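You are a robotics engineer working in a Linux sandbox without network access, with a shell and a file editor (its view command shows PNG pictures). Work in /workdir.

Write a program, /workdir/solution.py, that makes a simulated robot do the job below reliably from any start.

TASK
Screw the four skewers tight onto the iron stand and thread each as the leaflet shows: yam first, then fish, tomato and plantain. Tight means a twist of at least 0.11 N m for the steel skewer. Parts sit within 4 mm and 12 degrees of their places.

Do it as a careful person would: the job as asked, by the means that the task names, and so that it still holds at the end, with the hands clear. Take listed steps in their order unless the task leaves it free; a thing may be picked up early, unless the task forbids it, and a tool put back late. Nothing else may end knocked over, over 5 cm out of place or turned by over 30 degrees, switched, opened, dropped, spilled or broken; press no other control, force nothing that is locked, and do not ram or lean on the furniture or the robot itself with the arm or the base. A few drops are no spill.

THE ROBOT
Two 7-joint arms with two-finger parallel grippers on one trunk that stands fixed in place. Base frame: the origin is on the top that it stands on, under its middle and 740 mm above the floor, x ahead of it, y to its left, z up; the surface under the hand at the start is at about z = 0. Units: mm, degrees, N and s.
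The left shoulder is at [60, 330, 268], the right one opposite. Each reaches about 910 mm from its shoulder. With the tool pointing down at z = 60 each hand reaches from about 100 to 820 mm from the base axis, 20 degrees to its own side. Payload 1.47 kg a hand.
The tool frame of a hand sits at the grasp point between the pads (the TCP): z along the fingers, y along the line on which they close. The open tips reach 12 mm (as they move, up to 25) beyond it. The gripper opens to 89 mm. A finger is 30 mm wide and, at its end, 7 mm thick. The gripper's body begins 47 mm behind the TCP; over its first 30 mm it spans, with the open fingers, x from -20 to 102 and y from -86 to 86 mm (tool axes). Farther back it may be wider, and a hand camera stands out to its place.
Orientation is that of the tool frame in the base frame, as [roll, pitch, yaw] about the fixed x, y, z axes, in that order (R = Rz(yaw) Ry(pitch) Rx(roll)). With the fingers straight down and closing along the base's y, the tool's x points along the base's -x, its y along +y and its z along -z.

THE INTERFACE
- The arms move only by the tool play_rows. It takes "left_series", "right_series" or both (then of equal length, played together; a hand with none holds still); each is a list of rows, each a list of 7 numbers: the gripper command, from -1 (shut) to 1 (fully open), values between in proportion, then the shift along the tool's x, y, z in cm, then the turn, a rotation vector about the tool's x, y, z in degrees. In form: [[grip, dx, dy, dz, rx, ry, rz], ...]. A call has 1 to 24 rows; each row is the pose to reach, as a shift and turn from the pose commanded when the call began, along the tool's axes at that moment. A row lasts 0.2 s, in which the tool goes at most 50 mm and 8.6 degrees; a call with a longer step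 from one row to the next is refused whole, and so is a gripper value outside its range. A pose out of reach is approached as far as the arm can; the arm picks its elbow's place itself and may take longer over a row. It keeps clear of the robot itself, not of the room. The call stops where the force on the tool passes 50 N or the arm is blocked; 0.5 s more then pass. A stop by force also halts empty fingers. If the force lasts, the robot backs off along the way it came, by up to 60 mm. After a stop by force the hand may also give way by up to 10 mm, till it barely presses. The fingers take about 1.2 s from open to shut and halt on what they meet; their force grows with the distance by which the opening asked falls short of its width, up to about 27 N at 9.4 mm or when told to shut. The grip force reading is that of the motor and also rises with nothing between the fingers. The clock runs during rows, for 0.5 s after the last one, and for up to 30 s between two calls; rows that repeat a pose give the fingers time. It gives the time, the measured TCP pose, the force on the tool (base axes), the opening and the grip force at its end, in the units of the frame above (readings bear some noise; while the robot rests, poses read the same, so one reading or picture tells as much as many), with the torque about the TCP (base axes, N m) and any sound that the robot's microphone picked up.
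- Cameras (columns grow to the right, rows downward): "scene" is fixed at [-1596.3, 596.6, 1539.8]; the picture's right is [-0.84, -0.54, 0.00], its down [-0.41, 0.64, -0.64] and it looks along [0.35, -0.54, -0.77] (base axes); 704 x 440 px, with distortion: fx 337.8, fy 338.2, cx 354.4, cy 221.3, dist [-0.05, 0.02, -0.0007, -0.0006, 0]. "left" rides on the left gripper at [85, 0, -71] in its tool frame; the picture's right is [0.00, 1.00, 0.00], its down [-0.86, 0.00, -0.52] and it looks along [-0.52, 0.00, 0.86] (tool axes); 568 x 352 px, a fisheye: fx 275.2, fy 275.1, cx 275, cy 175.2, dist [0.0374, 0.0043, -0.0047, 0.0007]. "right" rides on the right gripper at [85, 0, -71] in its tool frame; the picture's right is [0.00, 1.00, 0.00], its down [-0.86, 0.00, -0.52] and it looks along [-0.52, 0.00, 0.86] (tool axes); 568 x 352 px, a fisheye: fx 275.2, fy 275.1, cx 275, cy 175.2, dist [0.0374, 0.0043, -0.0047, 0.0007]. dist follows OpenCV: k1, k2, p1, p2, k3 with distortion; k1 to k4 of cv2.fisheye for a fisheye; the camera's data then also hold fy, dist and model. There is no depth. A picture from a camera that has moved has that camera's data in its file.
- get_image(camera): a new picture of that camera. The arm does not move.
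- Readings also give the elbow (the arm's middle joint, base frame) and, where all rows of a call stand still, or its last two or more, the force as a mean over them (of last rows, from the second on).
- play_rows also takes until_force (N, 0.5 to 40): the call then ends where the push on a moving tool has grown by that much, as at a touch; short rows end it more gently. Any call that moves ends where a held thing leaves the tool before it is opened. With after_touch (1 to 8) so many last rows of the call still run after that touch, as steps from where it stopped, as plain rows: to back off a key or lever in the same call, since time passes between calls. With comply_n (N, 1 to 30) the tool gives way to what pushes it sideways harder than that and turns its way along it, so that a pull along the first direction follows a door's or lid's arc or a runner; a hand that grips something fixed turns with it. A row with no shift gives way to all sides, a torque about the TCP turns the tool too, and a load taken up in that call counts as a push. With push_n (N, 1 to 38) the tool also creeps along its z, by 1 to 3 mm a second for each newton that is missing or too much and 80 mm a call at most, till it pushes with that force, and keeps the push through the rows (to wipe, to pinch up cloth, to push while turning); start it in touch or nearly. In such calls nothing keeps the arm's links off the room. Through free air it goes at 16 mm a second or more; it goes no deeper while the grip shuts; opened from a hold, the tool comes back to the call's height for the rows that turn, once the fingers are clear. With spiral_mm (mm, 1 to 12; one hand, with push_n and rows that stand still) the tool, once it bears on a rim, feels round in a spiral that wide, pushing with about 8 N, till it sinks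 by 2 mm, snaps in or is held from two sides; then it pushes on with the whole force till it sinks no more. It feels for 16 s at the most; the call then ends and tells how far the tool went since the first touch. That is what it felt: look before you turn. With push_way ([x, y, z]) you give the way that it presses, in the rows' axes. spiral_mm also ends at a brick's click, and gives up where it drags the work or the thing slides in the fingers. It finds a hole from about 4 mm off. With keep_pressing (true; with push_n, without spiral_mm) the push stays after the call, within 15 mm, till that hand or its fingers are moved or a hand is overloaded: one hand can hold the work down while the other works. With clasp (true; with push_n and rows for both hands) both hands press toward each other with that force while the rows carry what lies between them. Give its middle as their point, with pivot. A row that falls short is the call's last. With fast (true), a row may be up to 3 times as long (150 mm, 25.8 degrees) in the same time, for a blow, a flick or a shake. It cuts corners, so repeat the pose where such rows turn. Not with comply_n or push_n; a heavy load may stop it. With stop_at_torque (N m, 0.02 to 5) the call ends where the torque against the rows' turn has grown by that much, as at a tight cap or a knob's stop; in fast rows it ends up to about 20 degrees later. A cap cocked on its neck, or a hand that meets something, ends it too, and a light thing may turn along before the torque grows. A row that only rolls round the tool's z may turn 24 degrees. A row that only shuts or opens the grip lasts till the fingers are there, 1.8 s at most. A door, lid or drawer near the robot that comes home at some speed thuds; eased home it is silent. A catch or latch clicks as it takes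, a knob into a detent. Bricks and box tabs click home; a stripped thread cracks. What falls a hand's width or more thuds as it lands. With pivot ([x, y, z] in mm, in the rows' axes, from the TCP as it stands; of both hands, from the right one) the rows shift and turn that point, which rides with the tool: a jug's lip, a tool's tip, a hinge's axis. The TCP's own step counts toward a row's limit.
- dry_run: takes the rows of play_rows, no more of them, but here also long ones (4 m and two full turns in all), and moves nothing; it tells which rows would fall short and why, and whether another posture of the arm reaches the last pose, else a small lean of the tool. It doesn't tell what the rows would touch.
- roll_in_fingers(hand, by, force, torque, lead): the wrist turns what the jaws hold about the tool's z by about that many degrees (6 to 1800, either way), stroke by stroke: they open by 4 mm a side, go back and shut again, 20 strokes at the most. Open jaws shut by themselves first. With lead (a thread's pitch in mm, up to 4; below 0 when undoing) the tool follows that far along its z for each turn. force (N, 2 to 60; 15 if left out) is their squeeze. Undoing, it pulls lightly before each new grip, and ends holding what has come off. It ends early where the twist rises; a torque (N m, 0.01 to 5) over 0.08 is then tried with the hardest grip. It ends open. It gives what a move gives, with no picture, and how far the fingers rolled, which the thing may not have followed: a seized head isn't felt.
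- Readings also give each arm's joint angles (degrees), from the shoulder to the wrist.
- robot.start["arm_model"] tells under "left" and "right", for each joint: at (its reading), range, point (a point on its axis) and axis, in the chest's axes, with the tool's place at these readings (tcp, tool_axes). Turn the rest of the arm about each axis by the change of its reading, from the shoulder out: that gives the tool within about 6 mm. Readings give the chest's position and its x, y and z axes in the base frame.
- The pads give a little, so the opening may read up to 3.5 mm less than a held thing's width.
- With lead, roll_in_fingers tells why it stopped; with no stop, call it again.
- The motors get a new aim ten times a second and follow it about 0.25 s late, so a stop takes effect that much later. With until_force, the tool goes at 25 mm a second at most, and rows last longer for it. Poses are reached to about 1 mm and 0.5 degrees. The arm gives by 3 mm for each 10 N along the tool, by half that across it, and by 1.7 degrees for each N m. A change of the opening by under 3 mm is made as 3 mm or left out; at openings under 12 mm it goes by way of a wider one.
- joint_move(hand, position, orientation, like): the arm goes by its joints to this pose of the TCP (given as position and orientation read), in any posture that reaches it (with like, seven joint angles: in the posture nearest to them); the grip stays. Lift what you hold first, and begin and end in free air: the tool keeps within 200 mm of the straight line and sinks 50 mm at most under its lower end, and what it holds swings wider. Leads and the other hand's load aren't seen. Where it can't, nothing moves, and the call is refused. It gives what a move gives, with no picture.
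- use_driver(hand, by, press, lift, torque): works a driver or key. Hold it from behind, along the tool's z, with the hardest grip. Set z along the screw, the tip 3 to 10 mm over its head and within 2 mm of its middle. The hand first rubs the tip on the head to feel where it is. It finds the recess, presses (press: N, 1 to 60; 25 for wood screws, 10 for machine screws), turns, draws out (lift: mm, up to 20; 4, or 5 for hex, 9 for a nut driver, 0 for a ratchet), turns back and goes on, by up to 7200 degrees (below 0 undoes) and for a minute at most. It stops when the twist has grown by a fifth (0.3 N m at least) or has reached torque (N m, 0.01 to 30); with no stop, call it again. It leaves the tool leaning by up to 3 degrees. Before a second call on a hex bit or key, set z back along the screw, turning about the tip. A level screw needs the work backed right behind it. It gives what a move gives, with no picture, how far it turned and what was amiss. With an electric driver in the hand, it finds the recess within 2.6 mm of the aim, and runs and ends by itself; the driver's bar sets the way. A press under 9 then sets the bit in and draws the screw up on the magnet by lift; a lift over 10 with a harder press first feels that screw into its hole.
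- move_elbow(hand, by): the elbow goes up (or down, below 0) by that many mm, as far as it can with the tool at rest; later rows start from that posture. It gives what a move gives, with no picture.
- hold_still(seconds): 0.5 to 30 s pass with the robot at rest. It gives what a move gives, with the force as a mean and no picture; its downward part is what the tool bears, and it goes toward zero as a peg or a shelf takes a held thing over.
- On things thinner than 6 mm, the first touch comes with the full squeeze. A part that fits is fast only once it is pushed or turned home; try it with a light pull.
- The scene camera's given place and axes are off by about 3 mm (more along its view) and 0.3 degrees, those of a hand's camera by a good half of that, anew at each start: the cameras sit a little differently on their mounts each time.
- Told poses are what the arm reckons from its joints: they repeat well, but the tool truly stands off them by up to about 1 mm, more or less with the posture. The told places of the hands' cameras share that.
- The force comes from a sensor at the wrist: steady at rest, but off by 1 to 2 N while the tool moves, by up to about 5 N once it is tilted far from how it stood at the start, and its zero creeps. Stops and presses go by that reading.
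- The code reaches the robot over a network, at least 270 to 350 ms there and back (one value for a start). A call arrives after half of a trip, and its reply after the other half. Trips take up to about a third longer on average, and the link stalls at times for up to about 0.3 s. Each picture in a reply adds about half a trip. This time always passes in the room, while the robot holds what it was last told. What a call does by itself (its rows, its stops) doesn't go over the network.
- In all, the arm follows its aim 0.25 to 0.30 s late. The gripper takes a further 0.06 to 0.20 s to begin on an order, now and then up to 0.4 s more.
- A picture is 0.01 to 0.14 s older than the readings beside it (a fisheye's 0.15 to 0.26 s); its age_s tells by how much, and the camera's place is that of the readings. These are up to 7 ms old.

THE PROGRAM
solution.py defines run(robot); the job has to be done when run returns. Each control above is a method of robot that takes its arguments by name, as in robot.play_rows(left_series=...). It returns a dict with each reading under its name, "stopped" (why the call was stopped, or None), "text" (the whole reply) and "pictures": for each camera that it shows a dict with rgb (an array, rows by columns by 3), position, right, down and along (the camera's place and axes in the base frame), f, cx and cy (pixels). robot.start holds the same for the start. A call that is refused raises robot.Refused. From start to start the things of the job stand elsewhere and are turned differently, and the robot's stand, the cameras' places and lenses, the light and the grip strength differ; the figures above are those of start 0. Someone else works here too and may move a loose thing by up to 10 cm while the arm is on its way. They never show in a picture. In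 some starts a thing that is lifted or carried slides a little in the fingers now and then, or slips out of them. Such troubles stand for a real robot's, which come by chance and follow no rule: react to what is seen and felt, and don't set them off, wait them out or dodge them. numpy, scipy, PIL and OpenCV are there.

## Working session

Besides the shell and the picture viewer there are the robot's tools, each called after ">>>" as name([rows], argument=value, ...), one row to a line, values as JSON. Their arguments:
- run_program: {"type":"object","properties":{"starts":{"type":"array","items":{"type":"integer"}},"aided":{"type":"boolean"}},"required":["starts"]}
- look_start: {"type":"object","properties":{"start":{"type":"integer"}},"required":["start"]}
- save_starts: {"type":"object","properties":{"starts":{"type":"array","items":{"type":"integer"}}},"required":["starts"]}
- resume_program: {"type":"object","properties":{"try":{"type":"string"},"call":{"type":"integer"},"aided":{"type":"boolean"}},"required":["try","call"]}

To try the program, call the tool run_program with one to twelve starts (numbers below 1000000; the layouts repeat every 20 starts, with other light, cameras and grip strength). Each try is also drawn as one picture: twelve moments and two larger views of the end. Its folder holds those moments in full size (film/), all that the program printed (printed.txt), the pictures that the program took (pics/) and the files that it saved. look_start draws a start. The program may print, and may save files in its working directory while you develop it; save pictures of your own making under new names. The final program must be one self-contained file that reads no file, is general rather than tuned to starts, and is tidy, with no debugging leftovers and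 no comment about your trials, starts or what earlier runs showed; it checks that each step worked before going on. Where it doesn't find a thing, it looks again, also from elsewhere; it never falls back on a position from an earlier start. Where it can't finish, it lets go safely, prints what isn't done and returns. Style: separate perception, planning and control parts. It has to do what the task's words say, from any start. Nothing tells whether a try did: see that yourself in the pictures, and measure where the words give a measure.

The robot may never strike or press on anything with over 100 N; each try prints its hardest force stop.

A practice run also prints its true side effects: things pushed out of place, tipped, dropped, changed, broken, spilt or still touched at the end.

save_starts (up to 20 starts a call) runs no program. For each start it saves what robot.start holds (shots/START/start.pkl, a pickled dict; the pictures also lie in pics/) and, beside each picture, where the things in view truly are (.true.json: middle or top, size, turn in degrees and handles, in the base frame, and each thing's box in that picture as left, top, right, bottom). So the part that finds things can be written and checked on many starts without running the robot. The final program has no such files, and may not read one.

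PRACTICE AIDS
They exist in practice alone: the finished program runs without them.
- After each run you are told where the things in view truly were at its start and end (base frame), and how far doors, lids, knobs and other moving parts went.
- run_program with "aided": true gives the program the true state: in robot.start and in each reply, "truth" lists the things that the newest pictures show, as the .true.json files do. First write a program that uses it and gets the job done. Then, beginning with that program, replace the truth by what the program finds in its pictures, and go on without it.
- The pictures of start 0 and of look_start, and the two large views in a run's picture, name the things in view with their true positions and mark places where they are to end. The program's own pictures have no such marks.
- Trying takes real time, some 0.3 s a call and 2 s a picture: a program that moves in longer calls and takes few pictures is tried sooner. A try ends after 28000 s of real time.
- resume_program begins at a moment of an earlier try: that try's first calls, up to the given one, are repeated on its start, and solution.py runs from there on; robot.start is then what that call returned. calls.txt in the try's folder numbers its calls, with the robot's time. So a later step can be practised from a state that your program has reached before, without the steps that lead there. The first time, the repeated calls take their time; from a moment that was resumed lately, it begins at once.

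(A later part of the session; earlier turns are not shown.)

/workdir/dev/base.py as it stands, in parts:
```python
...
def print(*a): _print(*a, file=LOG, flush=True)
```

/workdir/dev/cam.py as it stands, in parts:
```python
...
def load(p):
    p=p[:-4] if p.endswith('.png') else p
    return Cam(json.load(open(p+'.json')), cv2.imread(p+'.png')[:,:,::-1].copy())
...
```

```bash
cd /workdir; ls; ls dev runs; cat dev/base.py; cat dev/cam.py; cat dev/mont.py
```

```text
dev
pics
runs
shots
solution.py
start0
dev:
base.py
cam.py
explore1.py
explore2.py
explore3.py
explore4.py
explore5.py
explore6.py
explore7.py
explore8.py
explore9.py
mont.py
t1.py
t2.py

runs:
002_start1
003_start0
004_start0
005_start0
006_start0
007_start0
008_start0
009_start0
010_start0
011_start0
012_start0
import numpy as np, cv2, pickle, json
from scipy.spatial.transform import Rotation as Rot

def rpy(o): return Rot.from_euler('xyz', o, degrees=True).as_matrix()
def rz(a): return Rot.from_euler('z', a, degrees=True).as_matrix()
def ry(a): return Rot.from_euler('y', a, degrees=True).as_matrix()
def rx(a): return Rot.from_euler('x', a, degrees=True).as_matrix()
DOWN = np.diag([-1.0, 1.0, -1.0])

class Arm:
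    def __init__(s, robot, side):
        s.robot, s.side = robot, side
        s.take(robot.start); s.p, s.R = s.mp.copy(), s.mR.copy(); s.grip = s.gap/89*2-1 if s.gap < 88 else 1.0
    def take(s, r):
        s.last = r
        s.mp = np.array(r[s.side+'_position'], float); s.mR = rpy(r[s.side+'_orientation'])
        s.gap = r[s.side+'_finger_gap']; s.F = np.array(r[s.side+'_force']); s.M = np.array(r[s.side+'_moment'])
    def row(s, p, R, g):
        return [float(g)] + list(map(float, s.R.T @ (p - s.p) / 10)) + list(map(float, Rot.from_matrix(s.R.T @ R).as_rotvec(degrees=True)))
    def go(s, p=None, R=None, grip=None, step=40, astep=8, hold=0, **kw):
        p = s.p.copy() if p is None else np.array(p, float); R = s.R.copy() if R is None else R
        if grip is not None: s.grip = grip
        rv = Rot.from_matrix(s.R.T @ R).as_rotvec(degrees=True)
        n = max(1, int(np.ceil(max(np.linalg.norm(p - s.p) / step, np.linalg.norm(rv) / astep))))
        poses = [(s.p + (p - s.p) * (i + 1) / n, s.R @ Rot.from_rotvec(rv * (i + 1) / n, degrees=True).as_matrix()) for i in range(n)]
        poses += [poses[-1]] * hold
        while poses:
            part, poses = poses[:24], poses[24:]
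            r = s.robot.play_rows(**{s.side + '_series': [s.row(a, b, s.grip) for a, b in part]}, **kw)
            s.take(r)
            if r['stopped']:
                s.p, s.R = s.mp.copy(), s.mR.copy()
                print('STOPPED', r['stopped']); return r
            s.p, s.R = part[-1]
        return r
    def sync(s): s.p, s.R = s.mp.copy(), s.mR.copy()
    def say(s, tag=''):
        print(tag, s.side, 't', s.last['t'], 'cmd', s.p.round(1), 'meas', s.mp, s.last[s.side+'_orientation'], 'F', s.F, 'M', s.M, 'gap', s.gap, s.last[s.side+'_finger_force'], 'q', s.last[s.side+'_joint angles'])

def G(mm): return mm/89*2-1
LOG = open('log.txt', 'w')
_print = print
def print(*a): _print(*a, file=LOG, flush=True)
import numpy as np, cv2, json
class Cam:
    def __init__(s, d, rgb=None):
        s.c=np.array(d['position'],float); A=np.array([d['right'],d['down'],d['along']],float)
        u,_,vt=np.linalg.svd(A); s.A=u@vt
        s.f=np.array([d['f'],d['fy']]); s.o=np.array([d['cx'],d['cy']]); s.k=np.array(d['dist'],float); s.rgb=rgb if rgb is not None else d.get('rgb')
    def dis(s,t):
        t2=t*t; k=s.k; return t*(1+t2*(k[0]+t2*(k[1]+t2*(k[2]+t2*k[3]))))
    def proj(s,P):
        q=(np.asarray(P,float)-s.c)@s.A.T; r=np.hypot(q[...,0],q[...,1])+1e-12
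        return q[...,:2]*(s.dis(np.arctan2(r,q[...,2]))/r)[...,None]*s.f+s.o
    def ray(s,uv):
        m=(np.asarray(uv,float)-s.o)/s.f; rd=np.hypot(m[...,0],m[...,1])+1e-12; t=rd.copy()
        for _ in range(12): t=t-(s.dis(t)-rd)/1.05
        return np.concatenate([m*(np.sin(t)/rd)[...,None],np.cos(t)[...,None]],-1)@s.A
    def onz(s,uv,z):
        d=s.ray(uv); return s.c+d*((z-s.c[2])/d[...,2])[...,None]
    def ortho(s,x0,x1,y0,y1,z,res):
        X,Y=np.meshgrid(np.arange(x0,x1,res),np.arange(y0,y1,res),indexing='ij')
        uv=s.proj(np.stack([X,Y,np.full_like(X,z)],-1)).astype(np.float32)
        return cv2.remap(s.rgb,uv[...,0],uv[...,1],cv2.INTER_CUBIC)
    def plane(s,o,a,b,ra,rb,res):
        I,J=np.meshgrid(np.arange(*ra,res),np.arange(*rb,res),indexing='ij')
        uv=s.proj(np.array(o,float)+I[...,None]*np.array(a,float)+J[...,None]*np.array(b,float)).astype(np.float32)
        return cv2.remap(s.rgb,uv[...,0],uv[...,1],cv2.INTER_CUBIC)
def load(p):
    p=p[:-4] if p.endswith('.png') else p
    return Cam(json.load(open(p+'.json')), cv2.imread(p+'.png')[:,:,::-1].copy())
def tri(obs):
    A=np.zeros((3,3)); b=np.zeros(3)
    for c,uv in obs:
        d=c.ray(uv); M=np.eye(3)-np.outer(d,d); A+=M; b+=M@c.c
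    P=np.linalg.solve(A,b); return P,[ (c.proj(P)-uv).round(1) for c,uv in obs]
def grid(im,res,a0,b0,step=10):
    im=im.copy()
    for i in range(im.shape[0]):
        v=a0+i*res
        if abs(v/step-round(v/step))*step<res/2+1e-9: im[i,:12]=(0,255,0); im[i,::8]=(0,255,0); cv2.putText(im,str(int(round(v))),(12,i+4),0,0.4,(0,255,0),1)
    for j in range(im.shape[1]):
        v=b0+j*res
        if abs(v/step-round(v/step))*step<res/2+1e-9: im[:12,j]=(0,255,0); im[::8,j]=(0,255,0); cv2.putText(im,str(int(round(v))),(j-10,24),0,0.4,(0,255,0),1)
    return im
import sys, cv2, numpy as np, os
def mont(files, out, cols=2, scale=1.0, crop=None, rot=False):
    ims=[]
    for f in files:
        im=cv2.imread(f) if isinstance(f,str) else f
        if crop: im=im[crop[1]:crop[3],crop[0]:crop[2]]
        if rot: im=im[::-1,::-1].copy()
        im=cv2.resize(im,None,fx=scale,fy=scale,interpolation=cv2.INTER_CUBIC if scale>1 else cv2.INTER_AREA)
        if isinstance(f,str): cv2.putText(im,os.path.basename(f)[:-4],(4,14),0,0.5,(0,255,0),1)
        ims.append(im)
    while len(ims)%cols: ims.append(np.zeros_like(ims[0]))
    cv2.imwrite(out,np.vstack([np.hstack(ims[i:i+cols]) for i in range(0,len(ims),cols)]))
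if __name__=='__main__':
    import argparse
    a=argparse.ArgumentParser(); a.add_argument('out'); a.add_argument('files',nargs='+'); a.add_argument('-c',type=int,default=2); a.add_argument('-s',type=float,default=1); a.add_argument('--crop'); a.add_argument('-r',action='store_true')
    a=a.parse_args(); mont(a.files,a.out,a.c,a.s,[int(x) for x in a.crop.split(',')] if a.crop else None,a.r)
```

```bash
cd /workdir; cat dev/explore9.py; echo ------; cat dev/explore8.py; ls shots/0 shots/0/pics; python3 -c "
import json
d=json.load(open('shots/0/pics/000_left.true.json'))
print(json.dumps(d)[:3000])"
```

```text
def run(robot):
    L, R = Arm(robot, 'left'), Arm(robot, 'right')
    def st(r): return [(t['centre'][:2], t['yaw']) for t in r['truth'] if 'stand' in t['name']]
    def shot(a, tag):
        r = robot.get_image(camera=a.side); print('PIC', tag); return r
    def extra(r): return [l[:60] for l in r['text'].split('\n') if not l.startswith(('left', 'right', 'chest', 't:'))]
    def settle(p):
        p = np.array(p, float); out = []
        for i in range(4):
            e = p - L.mp; out.append(e.round(1).tolist())
            if np.abs(e).max() < 0.25: break
            L.go(L.p + e * 0.8)
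        print('settle', out)
    def turn(by, g, dz=0, **kw):
        n = int(np.ceil(abs(by)/23))
        rows = [L.row(L.p + [0, 0, -dz*(i+1)/n], L.R, g)[:4] + [0, 0, by*(i+1)/n] for i in range(n)]
        r = robot.play_rows(left_series=rows, **kw); L.take(r)
        L.p, L.R = L.p + [0, 0, -dz], L.R @ rz(by)
        if g == -1: print('turn', by, L.mp, 'F', L.F, 'M', L.M, r['stopped'], st(r))
    R.go([330, -500, 280], DOWN)
    studs = {a: np.array([247 + 55*np.cos(np.radians(a)), -154 + 55*np.sin(np.radians(a)), 0]) for a in (-39, 51, 141, 231)}
    for y, a, d in ((28, 231, [1, 0, 0]), (86, -39, [0, 1, 0])):
        A = studs[a]; d = np.array(d, float)
        L.go([337, y, 180], rz(90) @ DOWN, grip=G(24))
        L.go([337, y, 95]); settle([337, y, 95])
        L.go(grip=-1); L.say('shut')
        L.go([337, y, 170]); 
        L.go(A + [0, 0, 170]); 
        for off in (4, 3, 2.5, 2, 1.5, 1, 0):
            L.go(A + d*off + [0, 0, 121], rz(90) @ DOWN); settle(A + d*off + [0, 0, 121]); F0 = L.F
            r = L.go(L.p - [0, 0, 18], step=2, until_force=2.5); print('off', off, 'at', (L.mp - A).round(1), 'dF', (L.F - F0).round(1), st(r))
            if L.mp[2] < 112: break
            L.go(L.p + [0, 0, 5])
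        shot(L, 'on')
        L.go(grip=G(16)); L.go(A + [0, 0, 110], rz(90) @ DOWN); shot(L, 'free'); turn(-150, G(16))
        for k in range(5):
            L.go(grip=-1); print('F', L.F); turn(260, -1); L.go(grip=G(16)); print('F', L.F); turn(-260, G(16), dz=0.72)
        L.go(L.p + [0, 0, 80], grip=G(36))
        turn(140, G(36))
        C = np.array([-15, 0, 25.])
        def pose(phi, z):
            Ro = rz(phi) @ ry(45) @ DOWN
            return A + [0, 0, z] - Ro @ C, Ro
        L.go(*pose(95, 165)); L.go(*pose(95, 60)); L.go(*pose(95, 18.5), step=5, until_force=4); settle(pose(95, 18.5)[0]); L.say('low'); off = L.p - pose(95, 18.5)[0]
        F0, M0 = L.F, L.M
        def tq(tag):
            F, M = L.F - F0, L.M - M0
            phi = np.degrees(np.arctan2(-L.mR[0,1], L.mR[1,1]))
            print(tag, 'phi %.1f' % phi, 'Mz %.2f' % M[2], 'axis %.3f' % (M[2] + np.cross((L.mp - A) / 1000, F)[2]), 'F', F.round(1), extra(L.last), st(L.last))
        L.go(grip=-1); tq('shut')
        seq = [93, 91, 89, 87, 85, 82, 79, 76, 73, 70, 65, 60] + ([62, 64, 66, 68, 70, 73, 76, 80, 85] if a == 231 else [])
        for phi in seq:
            p, Ro = pose(phi, 18.5); L.go(p + off, Ro, astep=2); tq('')
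        L.go(grip=G(36)); tq('open'); L.go(L.p + [0, 0, 170])
------
def run(robot):
    L, R = Arm(robot, 'left'), Arm(robot, 'right')
    def tr(r, n): return [(t['centre'], t['yaw'], t['tilt']) for t in r['truth'] if n in t['name']]
    def shot(a, tag):
        r = robot.get_image(camera=a.side); print('PIC', tag); return r
    def extra(r): return [l for l in r['text'].split('\n') if not l.startswith(('left', 'right', 'chest', 't:'))]
    L.grip = G(34)
    A = np.array([289.7, -188.6, 0])
    L.go([280, -100, 220], rz(90) @ DOWN, grip=G(50)); L.say()
    for name, arm, P, w, yaw in (('yam', L, [209, 29], 31, 90), ('fish', R, [256, -312], 29, -90), ('tomato', R, [256, -378], 30, -90), ('plantain', L, [273, 87], 33, 90)):
        Ro = rz(yaw) @ DOWN
        arm.go(P + [200], Ro, grip=G(50)); 
        arm.go(P + [80]); r = shot(arm, 'above'); print(tr(r, name))
        r = arm.go(P + [31], step=10, until_force=4); arm.say('down')
        for d in (1, 4, 7):
            r = arm.go(grip=G(w - d)); arm.say('grip %d' % d); print(extra(r))
        arm.go(P + [185]); arm.say('up')
        arm.go(A + [0, 0, 185]); shot(arm, 'over')
        arm.go(A + [0, 0, 170]); shot(arm, 'over')
        z = {'yam': 98, 'fish': 98, 'tomato': 103, 'plantain': 128}[name]
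        r = arm.go(A + [0, 0, z], step=5, until_force=5); arm.say('on'); print(extra(r)); shot(arm, 'on')
        r = arm.go(grip=G(w + 12), hold=2); print(extra(r)); r = shot(arm, 'off'); print(tr(r, name))
        arm.go(A + [0, 0, 200]); shot(arm, 'after')
        arm.go([300, 250 if arm is L else -500, 230])
shots/0:
pics
start.pkl

shots/0/pics:
000_left.json
000_left.png
000_left.true.json
000_right.json
000_right.png
000_right.true.json
000_scene.json
000_scene.png
000_scene.true.json
{"time_s": 0.0, "things": [{"name": "iron skewer stand", "centre": [247.0, -154.0, 13.0], "size": [184.0, 181.0, 26.0], "yaw": -84.0, "tilt": 0, "foot_top_z": [0.0, 26.0], "box": [-44, -107, 112, 88]}, {"name": "yam chunk", "centre": [209.0, 202.0, 15.0], "size": [31.0, 31.0, 22.0], "yaw": -90.0, "tilt": 0, "foot_top_z": [4.0, 26.0], "box": [268, -105, 302, -72]}, {"name": "fish chunk", "centre": [198.0, -312.0, 15.0], "size": [32.0, 29.0, 21.0], "yaw": -90.0, "tilt": 0, "foot_top_z": [4.0, 25.0]}, {"name": "cherry tomato", "centre": [198.0, -378.0, 17.0], "size": [30.0, 30.0, 25.0], "yaw": -90.0, "tilt": 0, "foot_top_z": [4.0, 29.0]}, {"name": "plantain chunk", "centre": [273.0, 202.0, 14.0], "size": [33.0, 33.0, 20.0], "yaw": -90.0, "tilt": 0, "foot_top_z": [4.0, 24.0], "box": [269, -49, 303, -16]}, {"name": "yam chunk", "centre": [209.0, 144.0, 15.0], "size": [31.0, 31.0, 22.0], "yaw": -90.0, "tilt": 0, "foot_top_z": [4.0, 26.0], "box": [206, -105, 246, -69]}, {"name": "fish chunk", "centre": [256.0, -312.0, 15.0], "size": [32.0, 29.0, 21.0], "yaw": -90.0, "tilt": 0, "foot_top_z": [4.0, 25.0], "box": [-34, 22, -24, 42]}, {"name": "cherry tomato", "centre": [256.0, -378.0, 17.0], "size": [30.0, 30.0, 25.0], "yaw": -90.0, "tilt": 0, "foot_top_z": [4.0, 29.0]}, {"name": "plantain chunk",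 "centre": [273.0, 144.0, 14.0], "size": [33.0, 33.0, 20.0], "yaw": -90.0, "tilt": 0, "foot_top_z": [4.0, 24.0], "box": [209, -49, 246, -14]}, {"name": "yam chunk", "centre": [209.0, 86.0, 15.0], "size": [31.0, 31.0, 22.0], "yaw": -90.0, "tilt": 0, "foot_top_z": [4.0, 26.0], "box": [150, -100, 197, -60]}, {"name": "fish chunk", "centre": [314.0, -312.0, 15.0], "size": [32.0, 29.0, 21.0], "yaw": -90.0, "tilt": 0, "foot_top_z": [4.0, 25.0], "box": [-43, 50, -17, 81]}, {"name": "cherry tomato", "centre": [314.0, -378.0, 17.0], "size": [30.0, 30.0, 25.0], "yaw": -90.0, "tilt": 0, "foot_top_z": [4.0, 29.0], "box": [-43, 69, -39, 80]}, {"name": "plantain chunk", "centre": [273.0, 86.0, 14.0], "size": [33.0, 33.0, 20.0], "yaw": -90.0, "tilt": 0, "foot_top_z": [4.0, 24.0], "box": [155, -44, 195, -7]}, {"name": "yam chunk", "centre": [209.0, 28.0, 15.0], "size": [31.0, 31.0, 22.0], "yaw": -90.0, "tilt": 0, "foot_top_z": [4.0, 26.0], "box": [98, -91, 151, -47]}, {"name": "fish chunk", "centre": [372.0, -312.0, 15.0], "size": [32.0, 29.0, 21.0], "yaw": -90.0, "tilt": 0, "foot_top_z": [4.0, 25.0], "box": [-33, 85, -10, 111]}, {"name": "cherry tomato", "centre": [372.0, -378.0, 17.0], "size": [30.0, 30.0, 25.0], "yaw": -90.0, "tilt": 0, "foot_top_z": [4.0, 29.0], "box": [-48, 93, -30, 115]}]}
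```

View /workdir/start0/pics/000_scene.png

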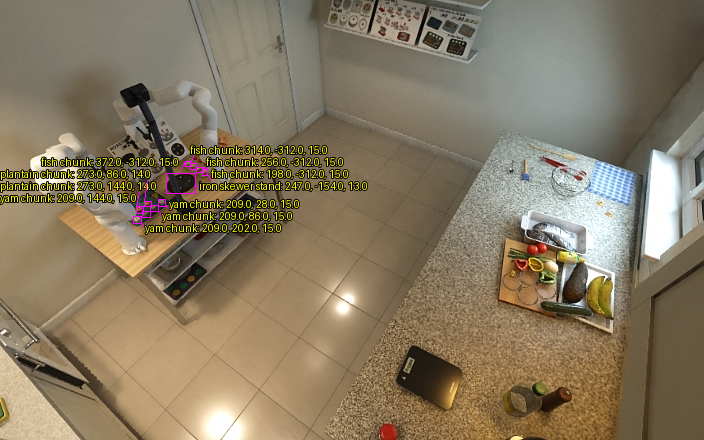

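```bash
cd /workdir; ls runs/012_start0 runs/012_start0/pics runs/011_start0/pics runs/003_start0/pics; ls pics; python3 - <<'E'
import json,pickle
for s in range(20):
    T={}
    for c in ('left','right','scene'):
        for t in json.load(open(f'shots/{s}/pics/000_{c}.true.json'))['things']:
            T[(t['name'],tuple(t['centre']))]=t
    st=[t for t in T.values() if 'stand' in t['name']][0]
    d=pickle.load(open(f'shots/{s}/start.pkl','rb'))
    print(s,'stand',st['centre'],st['yaw'], 'L',d['left_position'],d['left_orientation'],'R',d['right_position'])
    for n in ('yam','plantain','skewer','fish','tomato'):
        print('   ',n,[(t['centre'][:2],t['yaw']) for t in T.values() if n in t['name'] and 'stand' not in t['name']])
E
```

```text
runs/003_start0/pics:
000_left.json
000_left.png
000_right.json
000_right.png
000_scene.json
000_scene.png
002_right.json
002_right.png
004_right.json
004_right.png
007_right.json
007_right.png
009_right.json
009_right.png
012_right.json
012_right.png
014_right.json
014_right.png
018_right.json
018_right.png
020_right.json
020_right.png
024_left.json
024_left.png
026_left.json
026_left.png
029_left.json
029_left.png
031_left.json
031_left.png
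033_left.json
033_left.png
036_left.json
036_left.png

runs/011_start0/pics:
153_left.json
153_left.png
160_left.json
160_left.png
163_left.json
163_left.png
165_left.json
165_left.png
167_left.json
167_left.png
169_left.json
169_left.png
174_right.json
174_right.png
182_right.json
182_right.png
184_right.json
184_right.png
186_right.json
186_right.png
188_right.json
188_right.png
190_right.json
190_right.png
195_right.json
195_right.png
203_right.json
203_right.png
205_right.json
205_right.png
207_right.json
207_right.png
209_right.json
209_right.png
211_right.json
211_right.png
216_left.json
216_left.png
223_left.json
223_left.png
225_left.json
225_left.png
228_left.json
228_left.png
230_left.json
230_left.png
232_left.json
232_left.png

runs/012_start0:
calls.txt
film
film.png
log.txt
pics
printed.txt
solution.py

runs/012_start0/pics:
000_left.json
000_left.png
000_right.json
000_right.png
000_scene.json
000_scene.png
051_left.json
051_left.png
055_left.json
055_left.png
163_left.json
163_left.png
166_left.json
166_left.png
all_right.png
all_scene.png
m1.png
m2.png
t.png
0 stand [247.0, -154.0, 13.0] -84.0 L [420.3, 193.7, 253.7] [-180.0, 0.0, 180.0] R [374.5, -115.3, 312.3]
    yam [([209.0, 202.0], -90.0), ([209.0, 144.0], -90.0), ([209.0, 86.0], -90.0), ([209.0, 28.0], -90.0)]
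    plantain [([273.0, 202.0], -90.0), ([273.0, 144.0], -90.0), ([273.0, 86.0], -90.0)]
    skewer []
    fish [([198.0, -312.0], -90.0), ([256.0, -312.0], -90.0), ([314.0, -312.0], -90.0), ([372.0, -312.0], -90.0)]
    tomato [([198.0, -378.0], -90.0), ([256.0, -378.0], -90.0), ([314.0, -378.0], -90.0), ([372.0, -378.0], -90.0)]
1 stand [351.0, -168.0, 13.0] -90.0 L [440.2, 143.2, 282.1] [-180.0, 0.0, -179.9] R [427.5, -177.2, 264.2]
    yam [([259.0, 152.0], -90.0), ([259.0, 94.0], -90.0), ([259.0, 36.0], -90.0), ([259.0, -22.0], -90.0)]
    plantain [([323.0, 152.0], -90.0), ([323.0, 94.0], -90.0), ([323.0, 36.0], -90.0)]
    skewer []
    fish [([248.0, -362.0], -90.0), ([306.0, -362.0], -90.0), ([364.0, -362.0], -90.0), ([422.0, -362.0], -90.0)]
    tomato [([248.0, -428.0], -90.0), ([306.0, -428.0], -90.0), ([364.0, -428.0], -90.0), ([422.0, -428.0], -90.0)]
2 stand [306.0, -188.0, 13.0] -87.0 L [447.5, 118.1, 251.7] [-180.0, 0.0, -179.9] R [360.5, -152.5, 342.7]
    yam [([259.0, 152.0], -90.0), ([259.0, 94.0], -90.0), ([259.0, 36.0], -90.0), ([259.0, -22.0], -90.0)]
    plantain [([323.0, 152.0], -90.0), ([323.0, 94.0], -90.0), ([341.0, 34.0], 171.0)]
    skewer []
    fish [([246.0, -359.0], -86.0), ([304.0, -355.0], -86.0), ([362.0, -351.0], -86.0), ([420.0, -346.0], -86.0)]
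    tomato [([251.0, -425.0], -86.0), ([309.0, -421.0], -86.0), ([367.0, -416.0], -86.0), ([425.0, -412.0], -86.0)]
3 stand [302.0, -120.0, 13.0] -91.0 L [444.0, 270.7, 297.8] [179.8, 0.0, -179.9] R [380.9, -90.5, 334.6]
    yam [([259.0, 202.0], -90.0), ([259.0, 144.0], -90.0), ([259.0, 86.0], -90.0), ([259.0, 28.0], -90.0)]
    plantain [([323.0, 202.0], -90.0), ([323.0, 144.0], -90.0), ([323.0, 86.0], -90.0)]
    skewer []
    fish [([252.0, -303.0], -98.0), ([310.0, -311.0], -98.0), ([367.0, -319.0], -98.0), ([424.0, -327.0], -98.0)]
    tomato [([243.0, -368.0], -98.0), ([300.0, -376.0], -98.0), ([358.0, -384.0], -98.0), ([415.0, -392.0], -98.0)]
4 stand [306.0, -184.0, 13.0] -97.0 L [418.7, 196.3, 290.1] [-180.0, 0.0, 180.0] R [365.1, -140.6, 311.5]
    yam [([259.0, 152.0], -90.0), ([259.0, 94.0], -90.0), ([259.0, 36.0], -90.0), ([259.0, -22.0], -90.0)]
    plantain [([323.0, 152.0], -90.0), ([337.0, 97.0], -18.0), ([323.0, 36.0], -90.0)]
    skewer []
    fish [([248.0, -362.0], -90.0), ([306.0, -362.0], -90.0), ([364.0, -362.0], -90.0), ([422.0, -362.0], -90.0)]
    tomato [([248.0, -428.0], -90.0), ([306.0, -428.0], -90.0), ([364.0, -428.0], -90.0), ([422.0, -428.0], -90.0)]
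5 stand [324.0, -194.0, 13.0] -81.0 L [373.9, 113.6, 342.7] [180.0, -0.2, -179.9] R [355.3, -164.6, 318.4]
    yam [([257.0, 154.0], -89.0), ([258.0, 96.0], -89.0), ([260.0, 38.0], -89.0), ([261.0, -20.0], -89.0)]
    plantain [([321.0, 155.0], -89.0), ([322.0, 97.0], -89.0), ([341.0, 40.0], 29.0)]
    skewer []
    fish [([251.0, -360.0], -98.0), ([309.0, -368.0], -98.0), ([366.0, -376.0], -98.0), ([424.0, -384.0], -98.0)]
    tomato [([242.0, -426.0], -98.0), ([300.0, -434.0], -98.0), ([357.0, -442.0], -98.0), ([415.0, -450.0], -98.0)]
6 stand [298.0, -204.0, 13.0] -90.0 L [448.2, 114.3, 267.4] [-180.0, -0.1, -179.9] R [386.6, -253.4, 330.3]
    yam [([259.0, 152.0], -90.0), ([259.0, 94.0], -90.0), ([259.0, 36.0], -90.0), ([259.0, -22.0], -90.0)]
    plantain [([323.0, 152.0], -90.0), ([323.0, 94.0], -90.0), ([323.0, 36.0], -90.0)]
    skewer []
    fish [([248.0, -362.0], -90.0), ([306.0, -362.0], -90.0), ([364.0, -362.0], -90.0), ([422.0, -362.0], -90.0)]
    tomato [([248.0, -428.0], -90.0), ([306.0, -428.0], -90.0), ([364.0, -428.0], -90.0), ([422.0, -428.0], -90.0)]
7 stand [267.0, -183.0, 13.0] 77.0 L [364.4, 143.3, 310.4] [-180.0, 0.0, -179.9] R [459.7, -202.5, 249.8]
    yam [([209.0, 152.0], -90.0), ([209.0, 94.0], -90.0), ([209.0, 36.0], -90.0), ([209.0, -22.0], -90.0)]
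    plantain [([273.0, 152.0], -90.0), ([273.0, 94.0], -90.0), ([273.0, 36.0], -90.0)]
    skewer []
    fish [([196.0, -357.0], -91.0), ([254.0, -358.0], -91.0), ([312.0, -359.0], -91.0), ([370.0, -360.0], -91.0)]
    tomato [([195.0, -423.0], -91.0), ([252.0, -424.0], -91.0), ([310.0, -425.0], -91.0), ([368.0, -426.0], -91.0)]
8 stand [309.0, -191.0, 13.0] -96.0 L [372.7, 119.6, 330.6] [-180.0, 0.0, -180.0] R [417.4, -200.7, 310.0]
    yam [([262.0, 157.0], -94.0), ([258.0, 99.0], -94.0), ([253.0, 41.0], -94.0), ([249.0, -16.0], -94.0)]
    plantain [([326.0, 152.0], -94.0), ([322.0, 94.0], -94.0), ([317.0, 37.0], -94.0)]
    skewer []
    fish [([248.0, -362.0], -90.0), ([306.0, -362.0], -90.0), ([364.0, -362.0], -90.0), ([422.0, -362.0], -90.0)]
    tomato [([248.0, -428.0], -90.0), ([306.0, -428.0], -90.0), ([364.0, -428.0], -90.0), ([422.0, -428.0], -90.0)]
9 stand [248.0, -93.0, 13.0] -83.0 L [399.7, 343.3, 312.7] [-180.0, -0.1, -179.9] R [389.8, -34.7, 304.2]
    yam [([209.0, 252.0], -90.0), ([209.0, 194.0], -90.0), ([209.0, 136.0], -90.0), ([209.0, 78.0], -90.0)]
    plantain [([273.0, 252.0], -90.0), ([273.0, 194.0], -90.0), ([273.0, 136.0], -90.0)]
    skewer []
    fish [([198.0, -262.0], -90.0), ([256.0, -262.0], -90.0), ([314.0, -262.0], -90.0), ([372.0, -262.0], -90.0)]
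    tomato [([198.0, -328.0], -90.0), ([256.0, -328.0], -90.0), ([314.0, -328.0], -90.0), ([372.0, -328.0], -90.0)]
10 stand [286.0, -172.0, 13.0] 93.0 L [444.8, 127.2, 263.5] [-179.9, 0.0, 180.0] R [413.7, -207.0, 314.8]
    yam [([259.0, 152.0], -90.0), ([259.0, 94.0], -90.0), ([259.0, 36.0], -90.0), ([259.0, -22.0], -90.0)]
    plantain [([323.0, 152.0], -90.0), ([323.0, 94.0], -90.0), ([311.0, 23.0], -68.0)]
    skewer []
    fish [([248.0, -366.0], -93.0), ([306.0, -369.0], -93.0), ([363.0, -372.0], -93.0), ([421.0, -375.0], -93.0)]
    tomato [([244.0, -432.0], -93.0), ([302.0, -435.0], -93.0), ([360.0, -438.0], -93.0), ([418.0, -441.0], -93.0)]
11 stand [365.0, -196.0, 13.0] -84.0 L [433.0, 162.1, 276.6] [-179.9, 0.0, -180.0] R [432.4, -165.0, 289.3]
    yam [([259.0, 152.0], -90.0), ([259.0, 94.0], -90.0), ([259.0, 36.0], -90.0), ([259.0, -22.0], -90.0)]
    plantain [([323.0, 152.0], -90.0), ([323.0, 94.0], -90.0), ([323.0, 36.0], -90.0)]
    skewer []
    fish [([246.0, -364.0], -93.0), ([304.0, -367.0], -93.0), ([362.0, -369.0], -93.0), ([420.0, -372.0], -93.0)]
    tomato [([243.0, -430.0], -93.0), ([301.0, -433.0], -93.0), ([359.0, -435.0], -93.0), ([417.0, -438.0], -93.0)]
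12 stand [265.0, -154.0, 13.0] -94.0 L [460.2, 270.1, 317.1] [180.0, 0.0, -180.0] R [368.5, -132.7, 346.2]
    yam [([203.0, 201.0], -90.0), ([203.0, 143.0], -90.0), ([202.0, 85.0], -90.0), ([202.0, 27.0], -90.0)]
    plantain [([267.0, 201.0], -90.0), ([267.0, 143.0], -90.0), ([266.0, 85.0], -90.0)]
    skewer []
    fish [([198.0, -312.0], -90.0), ([256.0, -312.0], -90.0), ([314.0, -312.0], -90.0), ([372.0, -312.0], -90.0)]
    tomato [([198.0, -378.0], -90.0), ([256.0, -378.0], -90.0), ([314.0, -378.0], -90.0), ([372.0, -378.0], -90.0)]
13 stand [363.0, -196.0, 13.0] 8.0 L [374.0, 115.7, 345.1] [179.9, 0.0, -180.0] R [407.2, -219.8, 262.0]
    yam [([260.0, 150.0], -89.0), ([260.0, 92.0], -89.0), ([261.0, 34.0], -89.0), ([262.0, -24.0], -89.0)]
    plantain [([324.0, 150.0], -89.0), ([324.0, 92.0], -89.0), ([325.0, 34.0], -89.0)]
    skewer []
    fish [([251.0, -362.0], -91.0), ([309.0, -363.0], -91.0), ([367.0, -364.0], -91.0), ([425.0, -365.0], -91.0)]
    tomato [([250.0, -428.0], -91.0), ([308.0, -429.0], -91.0), ([366.0, -430.0], -91.0), ([424.0, -431.0], -91.0)]
14 stand [361.0, -190.0, 13.0] -94.0 L [362.7, 146.7, 338.7] [179.9, -0.1, -180.0] R [461.9, -280.2, 267.0]
    yam [([250.0, 146.0], -86.0), ([253.0, 88.0], -86.0), ([257.0, 30.0], -86.0), ([261.0, -28.0], -86.0)]
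    plantain [([313.0, 150.0], -86.0), ([317.0, 92.0], -86.0), ([321.0, 34.0], -86.0)]
    skewer []
    fish [([247.0, -363.0], -94.0), ([305.0, -368.0], -94.0), ([363.0, -372.0], -94.0), ([420.0, -376.0], -94.0)]
    tomato [([242.0, -429.0], -94.0), ([300.0, -433.0], -94.0), ([358.0, -438.0], -94.0), ([415.0, -442.0], -94.0)]
15 stand [326.0, -195.0, 13.0] -85.0 L [442.8, 134.5, 247.2] [-179.9, 0.1, -180.0] R [397.2, -237.4, 266.1]
    yam [([259.0, 152.0], -90.0), ([259.0, 94.0], -90.0), ([259.0, 36.0], -90.0), ([259.0, -22.0], -90.0)]
    plantain [([323.0, 152.0], -90.0), ([323.0, 94.0], -90.0), ([323.0, 36.0], -90.0)]
    skewer []
    fish [([248.0, -362.0], -90.0), ([306.0, -362.0], -90.0), ([364.0, -362.0], -90.0), ([422.0, -362.0], -90.0)]
    tomato [([248.0, -428.0], -90.0), ([306.0, -428.0], -90.0), ([364.0, -428.0], -90.0), ([422.0, -428.0], -90.0)]
16 stand [304.0, -191.0, 13.0] -82.0 L [376.4, 108.8, 305.0] [-180.0, 0.0, -179.9] R [416.0, -202.5, 289.8]
    yam [([259.0, 152.0], -90.0), ([259.0, 94.0], -90.0), ([259.0, 36.0], -90.0), ([259.0, -22.0], -90.0)]
    plantain [([323.0, 152.0], -90.0), ([323.0, 94.0], -90.0), ([323.0, 36.0], -90.0)]
    skewer []
    fish [([248.0, -362.0], -90.0), ([306.0, -362.0], -90.0), ([364.0, -362.0], -90.0), ([422.0, -362.0], -90.0)]
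    tomato [([248.0, -428.0], -90.0), ([306.0, -428.0], -90.0), ([364.0, -428.0], -90.0), ([422.0, -428.0], -90.0)]
17 stand [349.0, -187.0, 13.0] 4.0 L [366.3, 137.8, 336.7] [-180.0, -0.1, 180.0] R [355.5, -164.6, 320.6]
    yam [([251.0, 153.0], -88.0), ([253.0, 95.0], -88.0), ([256.0, 37.0], -88.0), ([258.0, -21.0], -88.0)]
    plantain [([315.0, 155.0], -88.0), ([317.0, 97.0], -88.0), ([329.0, 39.0], -33.0)]
    skewer []
    fish [([243.0, -364.0], -90.0), ([301.0, -364.0], -90.0), ([359.0, -364.0], -90.0), ([417.0, -363.0], -90.0)]
    tomato [([243.0, -430.0], -90.0), ([301.0, -430.0], -90.0), ([359.0, -430.0], -90.0), ([417.0, -429.0], -90.0)]
18 stand [316.0, -180.0, 13.0] -92.0 L [446.8, 120.3, 264.4] [180.0, 0.0, -180.0] R [363.1, -147.2, 326.9]
    yam [([259.0, 152.0], -90.0), ([259.0, 94.0], -90.0), ([259.0, 36.0], -90.0), ([259.0, -22.0], -90.0)]
    plantain [([323.0, 152.0], -90.0), ([323.0, 94.0], -90.0), ([323.0, 36.0], -90.0)]
    skewer []
    fish [([248.0, -362.0], -90.0), ([306.0, -362.0], -90.0), ([364.0, -362.0], -90.0), ([422.0, -362.0], -90.0)]
    tomato [([248.0, -428.0], -90.0), ([306.0, -428.0], -90.0), ([364.0, -428.0], -90.0), ([422.0, -428.0], -90.0)]
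19 stand [306.0, -198.0, 13.0] -97.0 L [429.2, 174.8, 237.7] [-179.9, 0.1, -179.9] R [422.1, -188.8, 239.8]
    yam [([259.0, 152.0], -90.0), ([259.0, 94.0], -90.0), ([259.0, 36.0], -90.0), ([259.0, -22.0], -90.0)]
    plantain [([323.0, 152.0], -90.0), ([323.0, 94.0], -90.0), ([323.0, 36.0], -90.0)]
    skewer []
    fish [([248.0, -362.0], -90.0), ([306.0, -362.0], -90.0), ([364.0, -362.0], -90.0), ([422.0, -362.0], -90.0)]
    tomato [([248.0, -428.0], -90.0), ([306.0, -428.0], -90.0), ([364.0, -428.0], -90.0), ([422.0, -428.0], -90.0)]
```

```bash
cd /workdir; python3 dev/mont.py pics/m1.png runs/003_start0/pics/0{02,04,07,09,12,14}_right.png runs/003_start0/pics/0{24,26,29,31,33,36}_left.png -c 3; python3 dev/mont.py pics/m2.png runs/011_start0/pics/{153,160,163,165,167,169}_left.png runs/011_start0/pics/{174,184,186}_right.png runs/012_start0/pics/{051,055,163}_left.png -c 3; cat runs/012_start0/printed.txt | head -60
```

```text
(no output)
```

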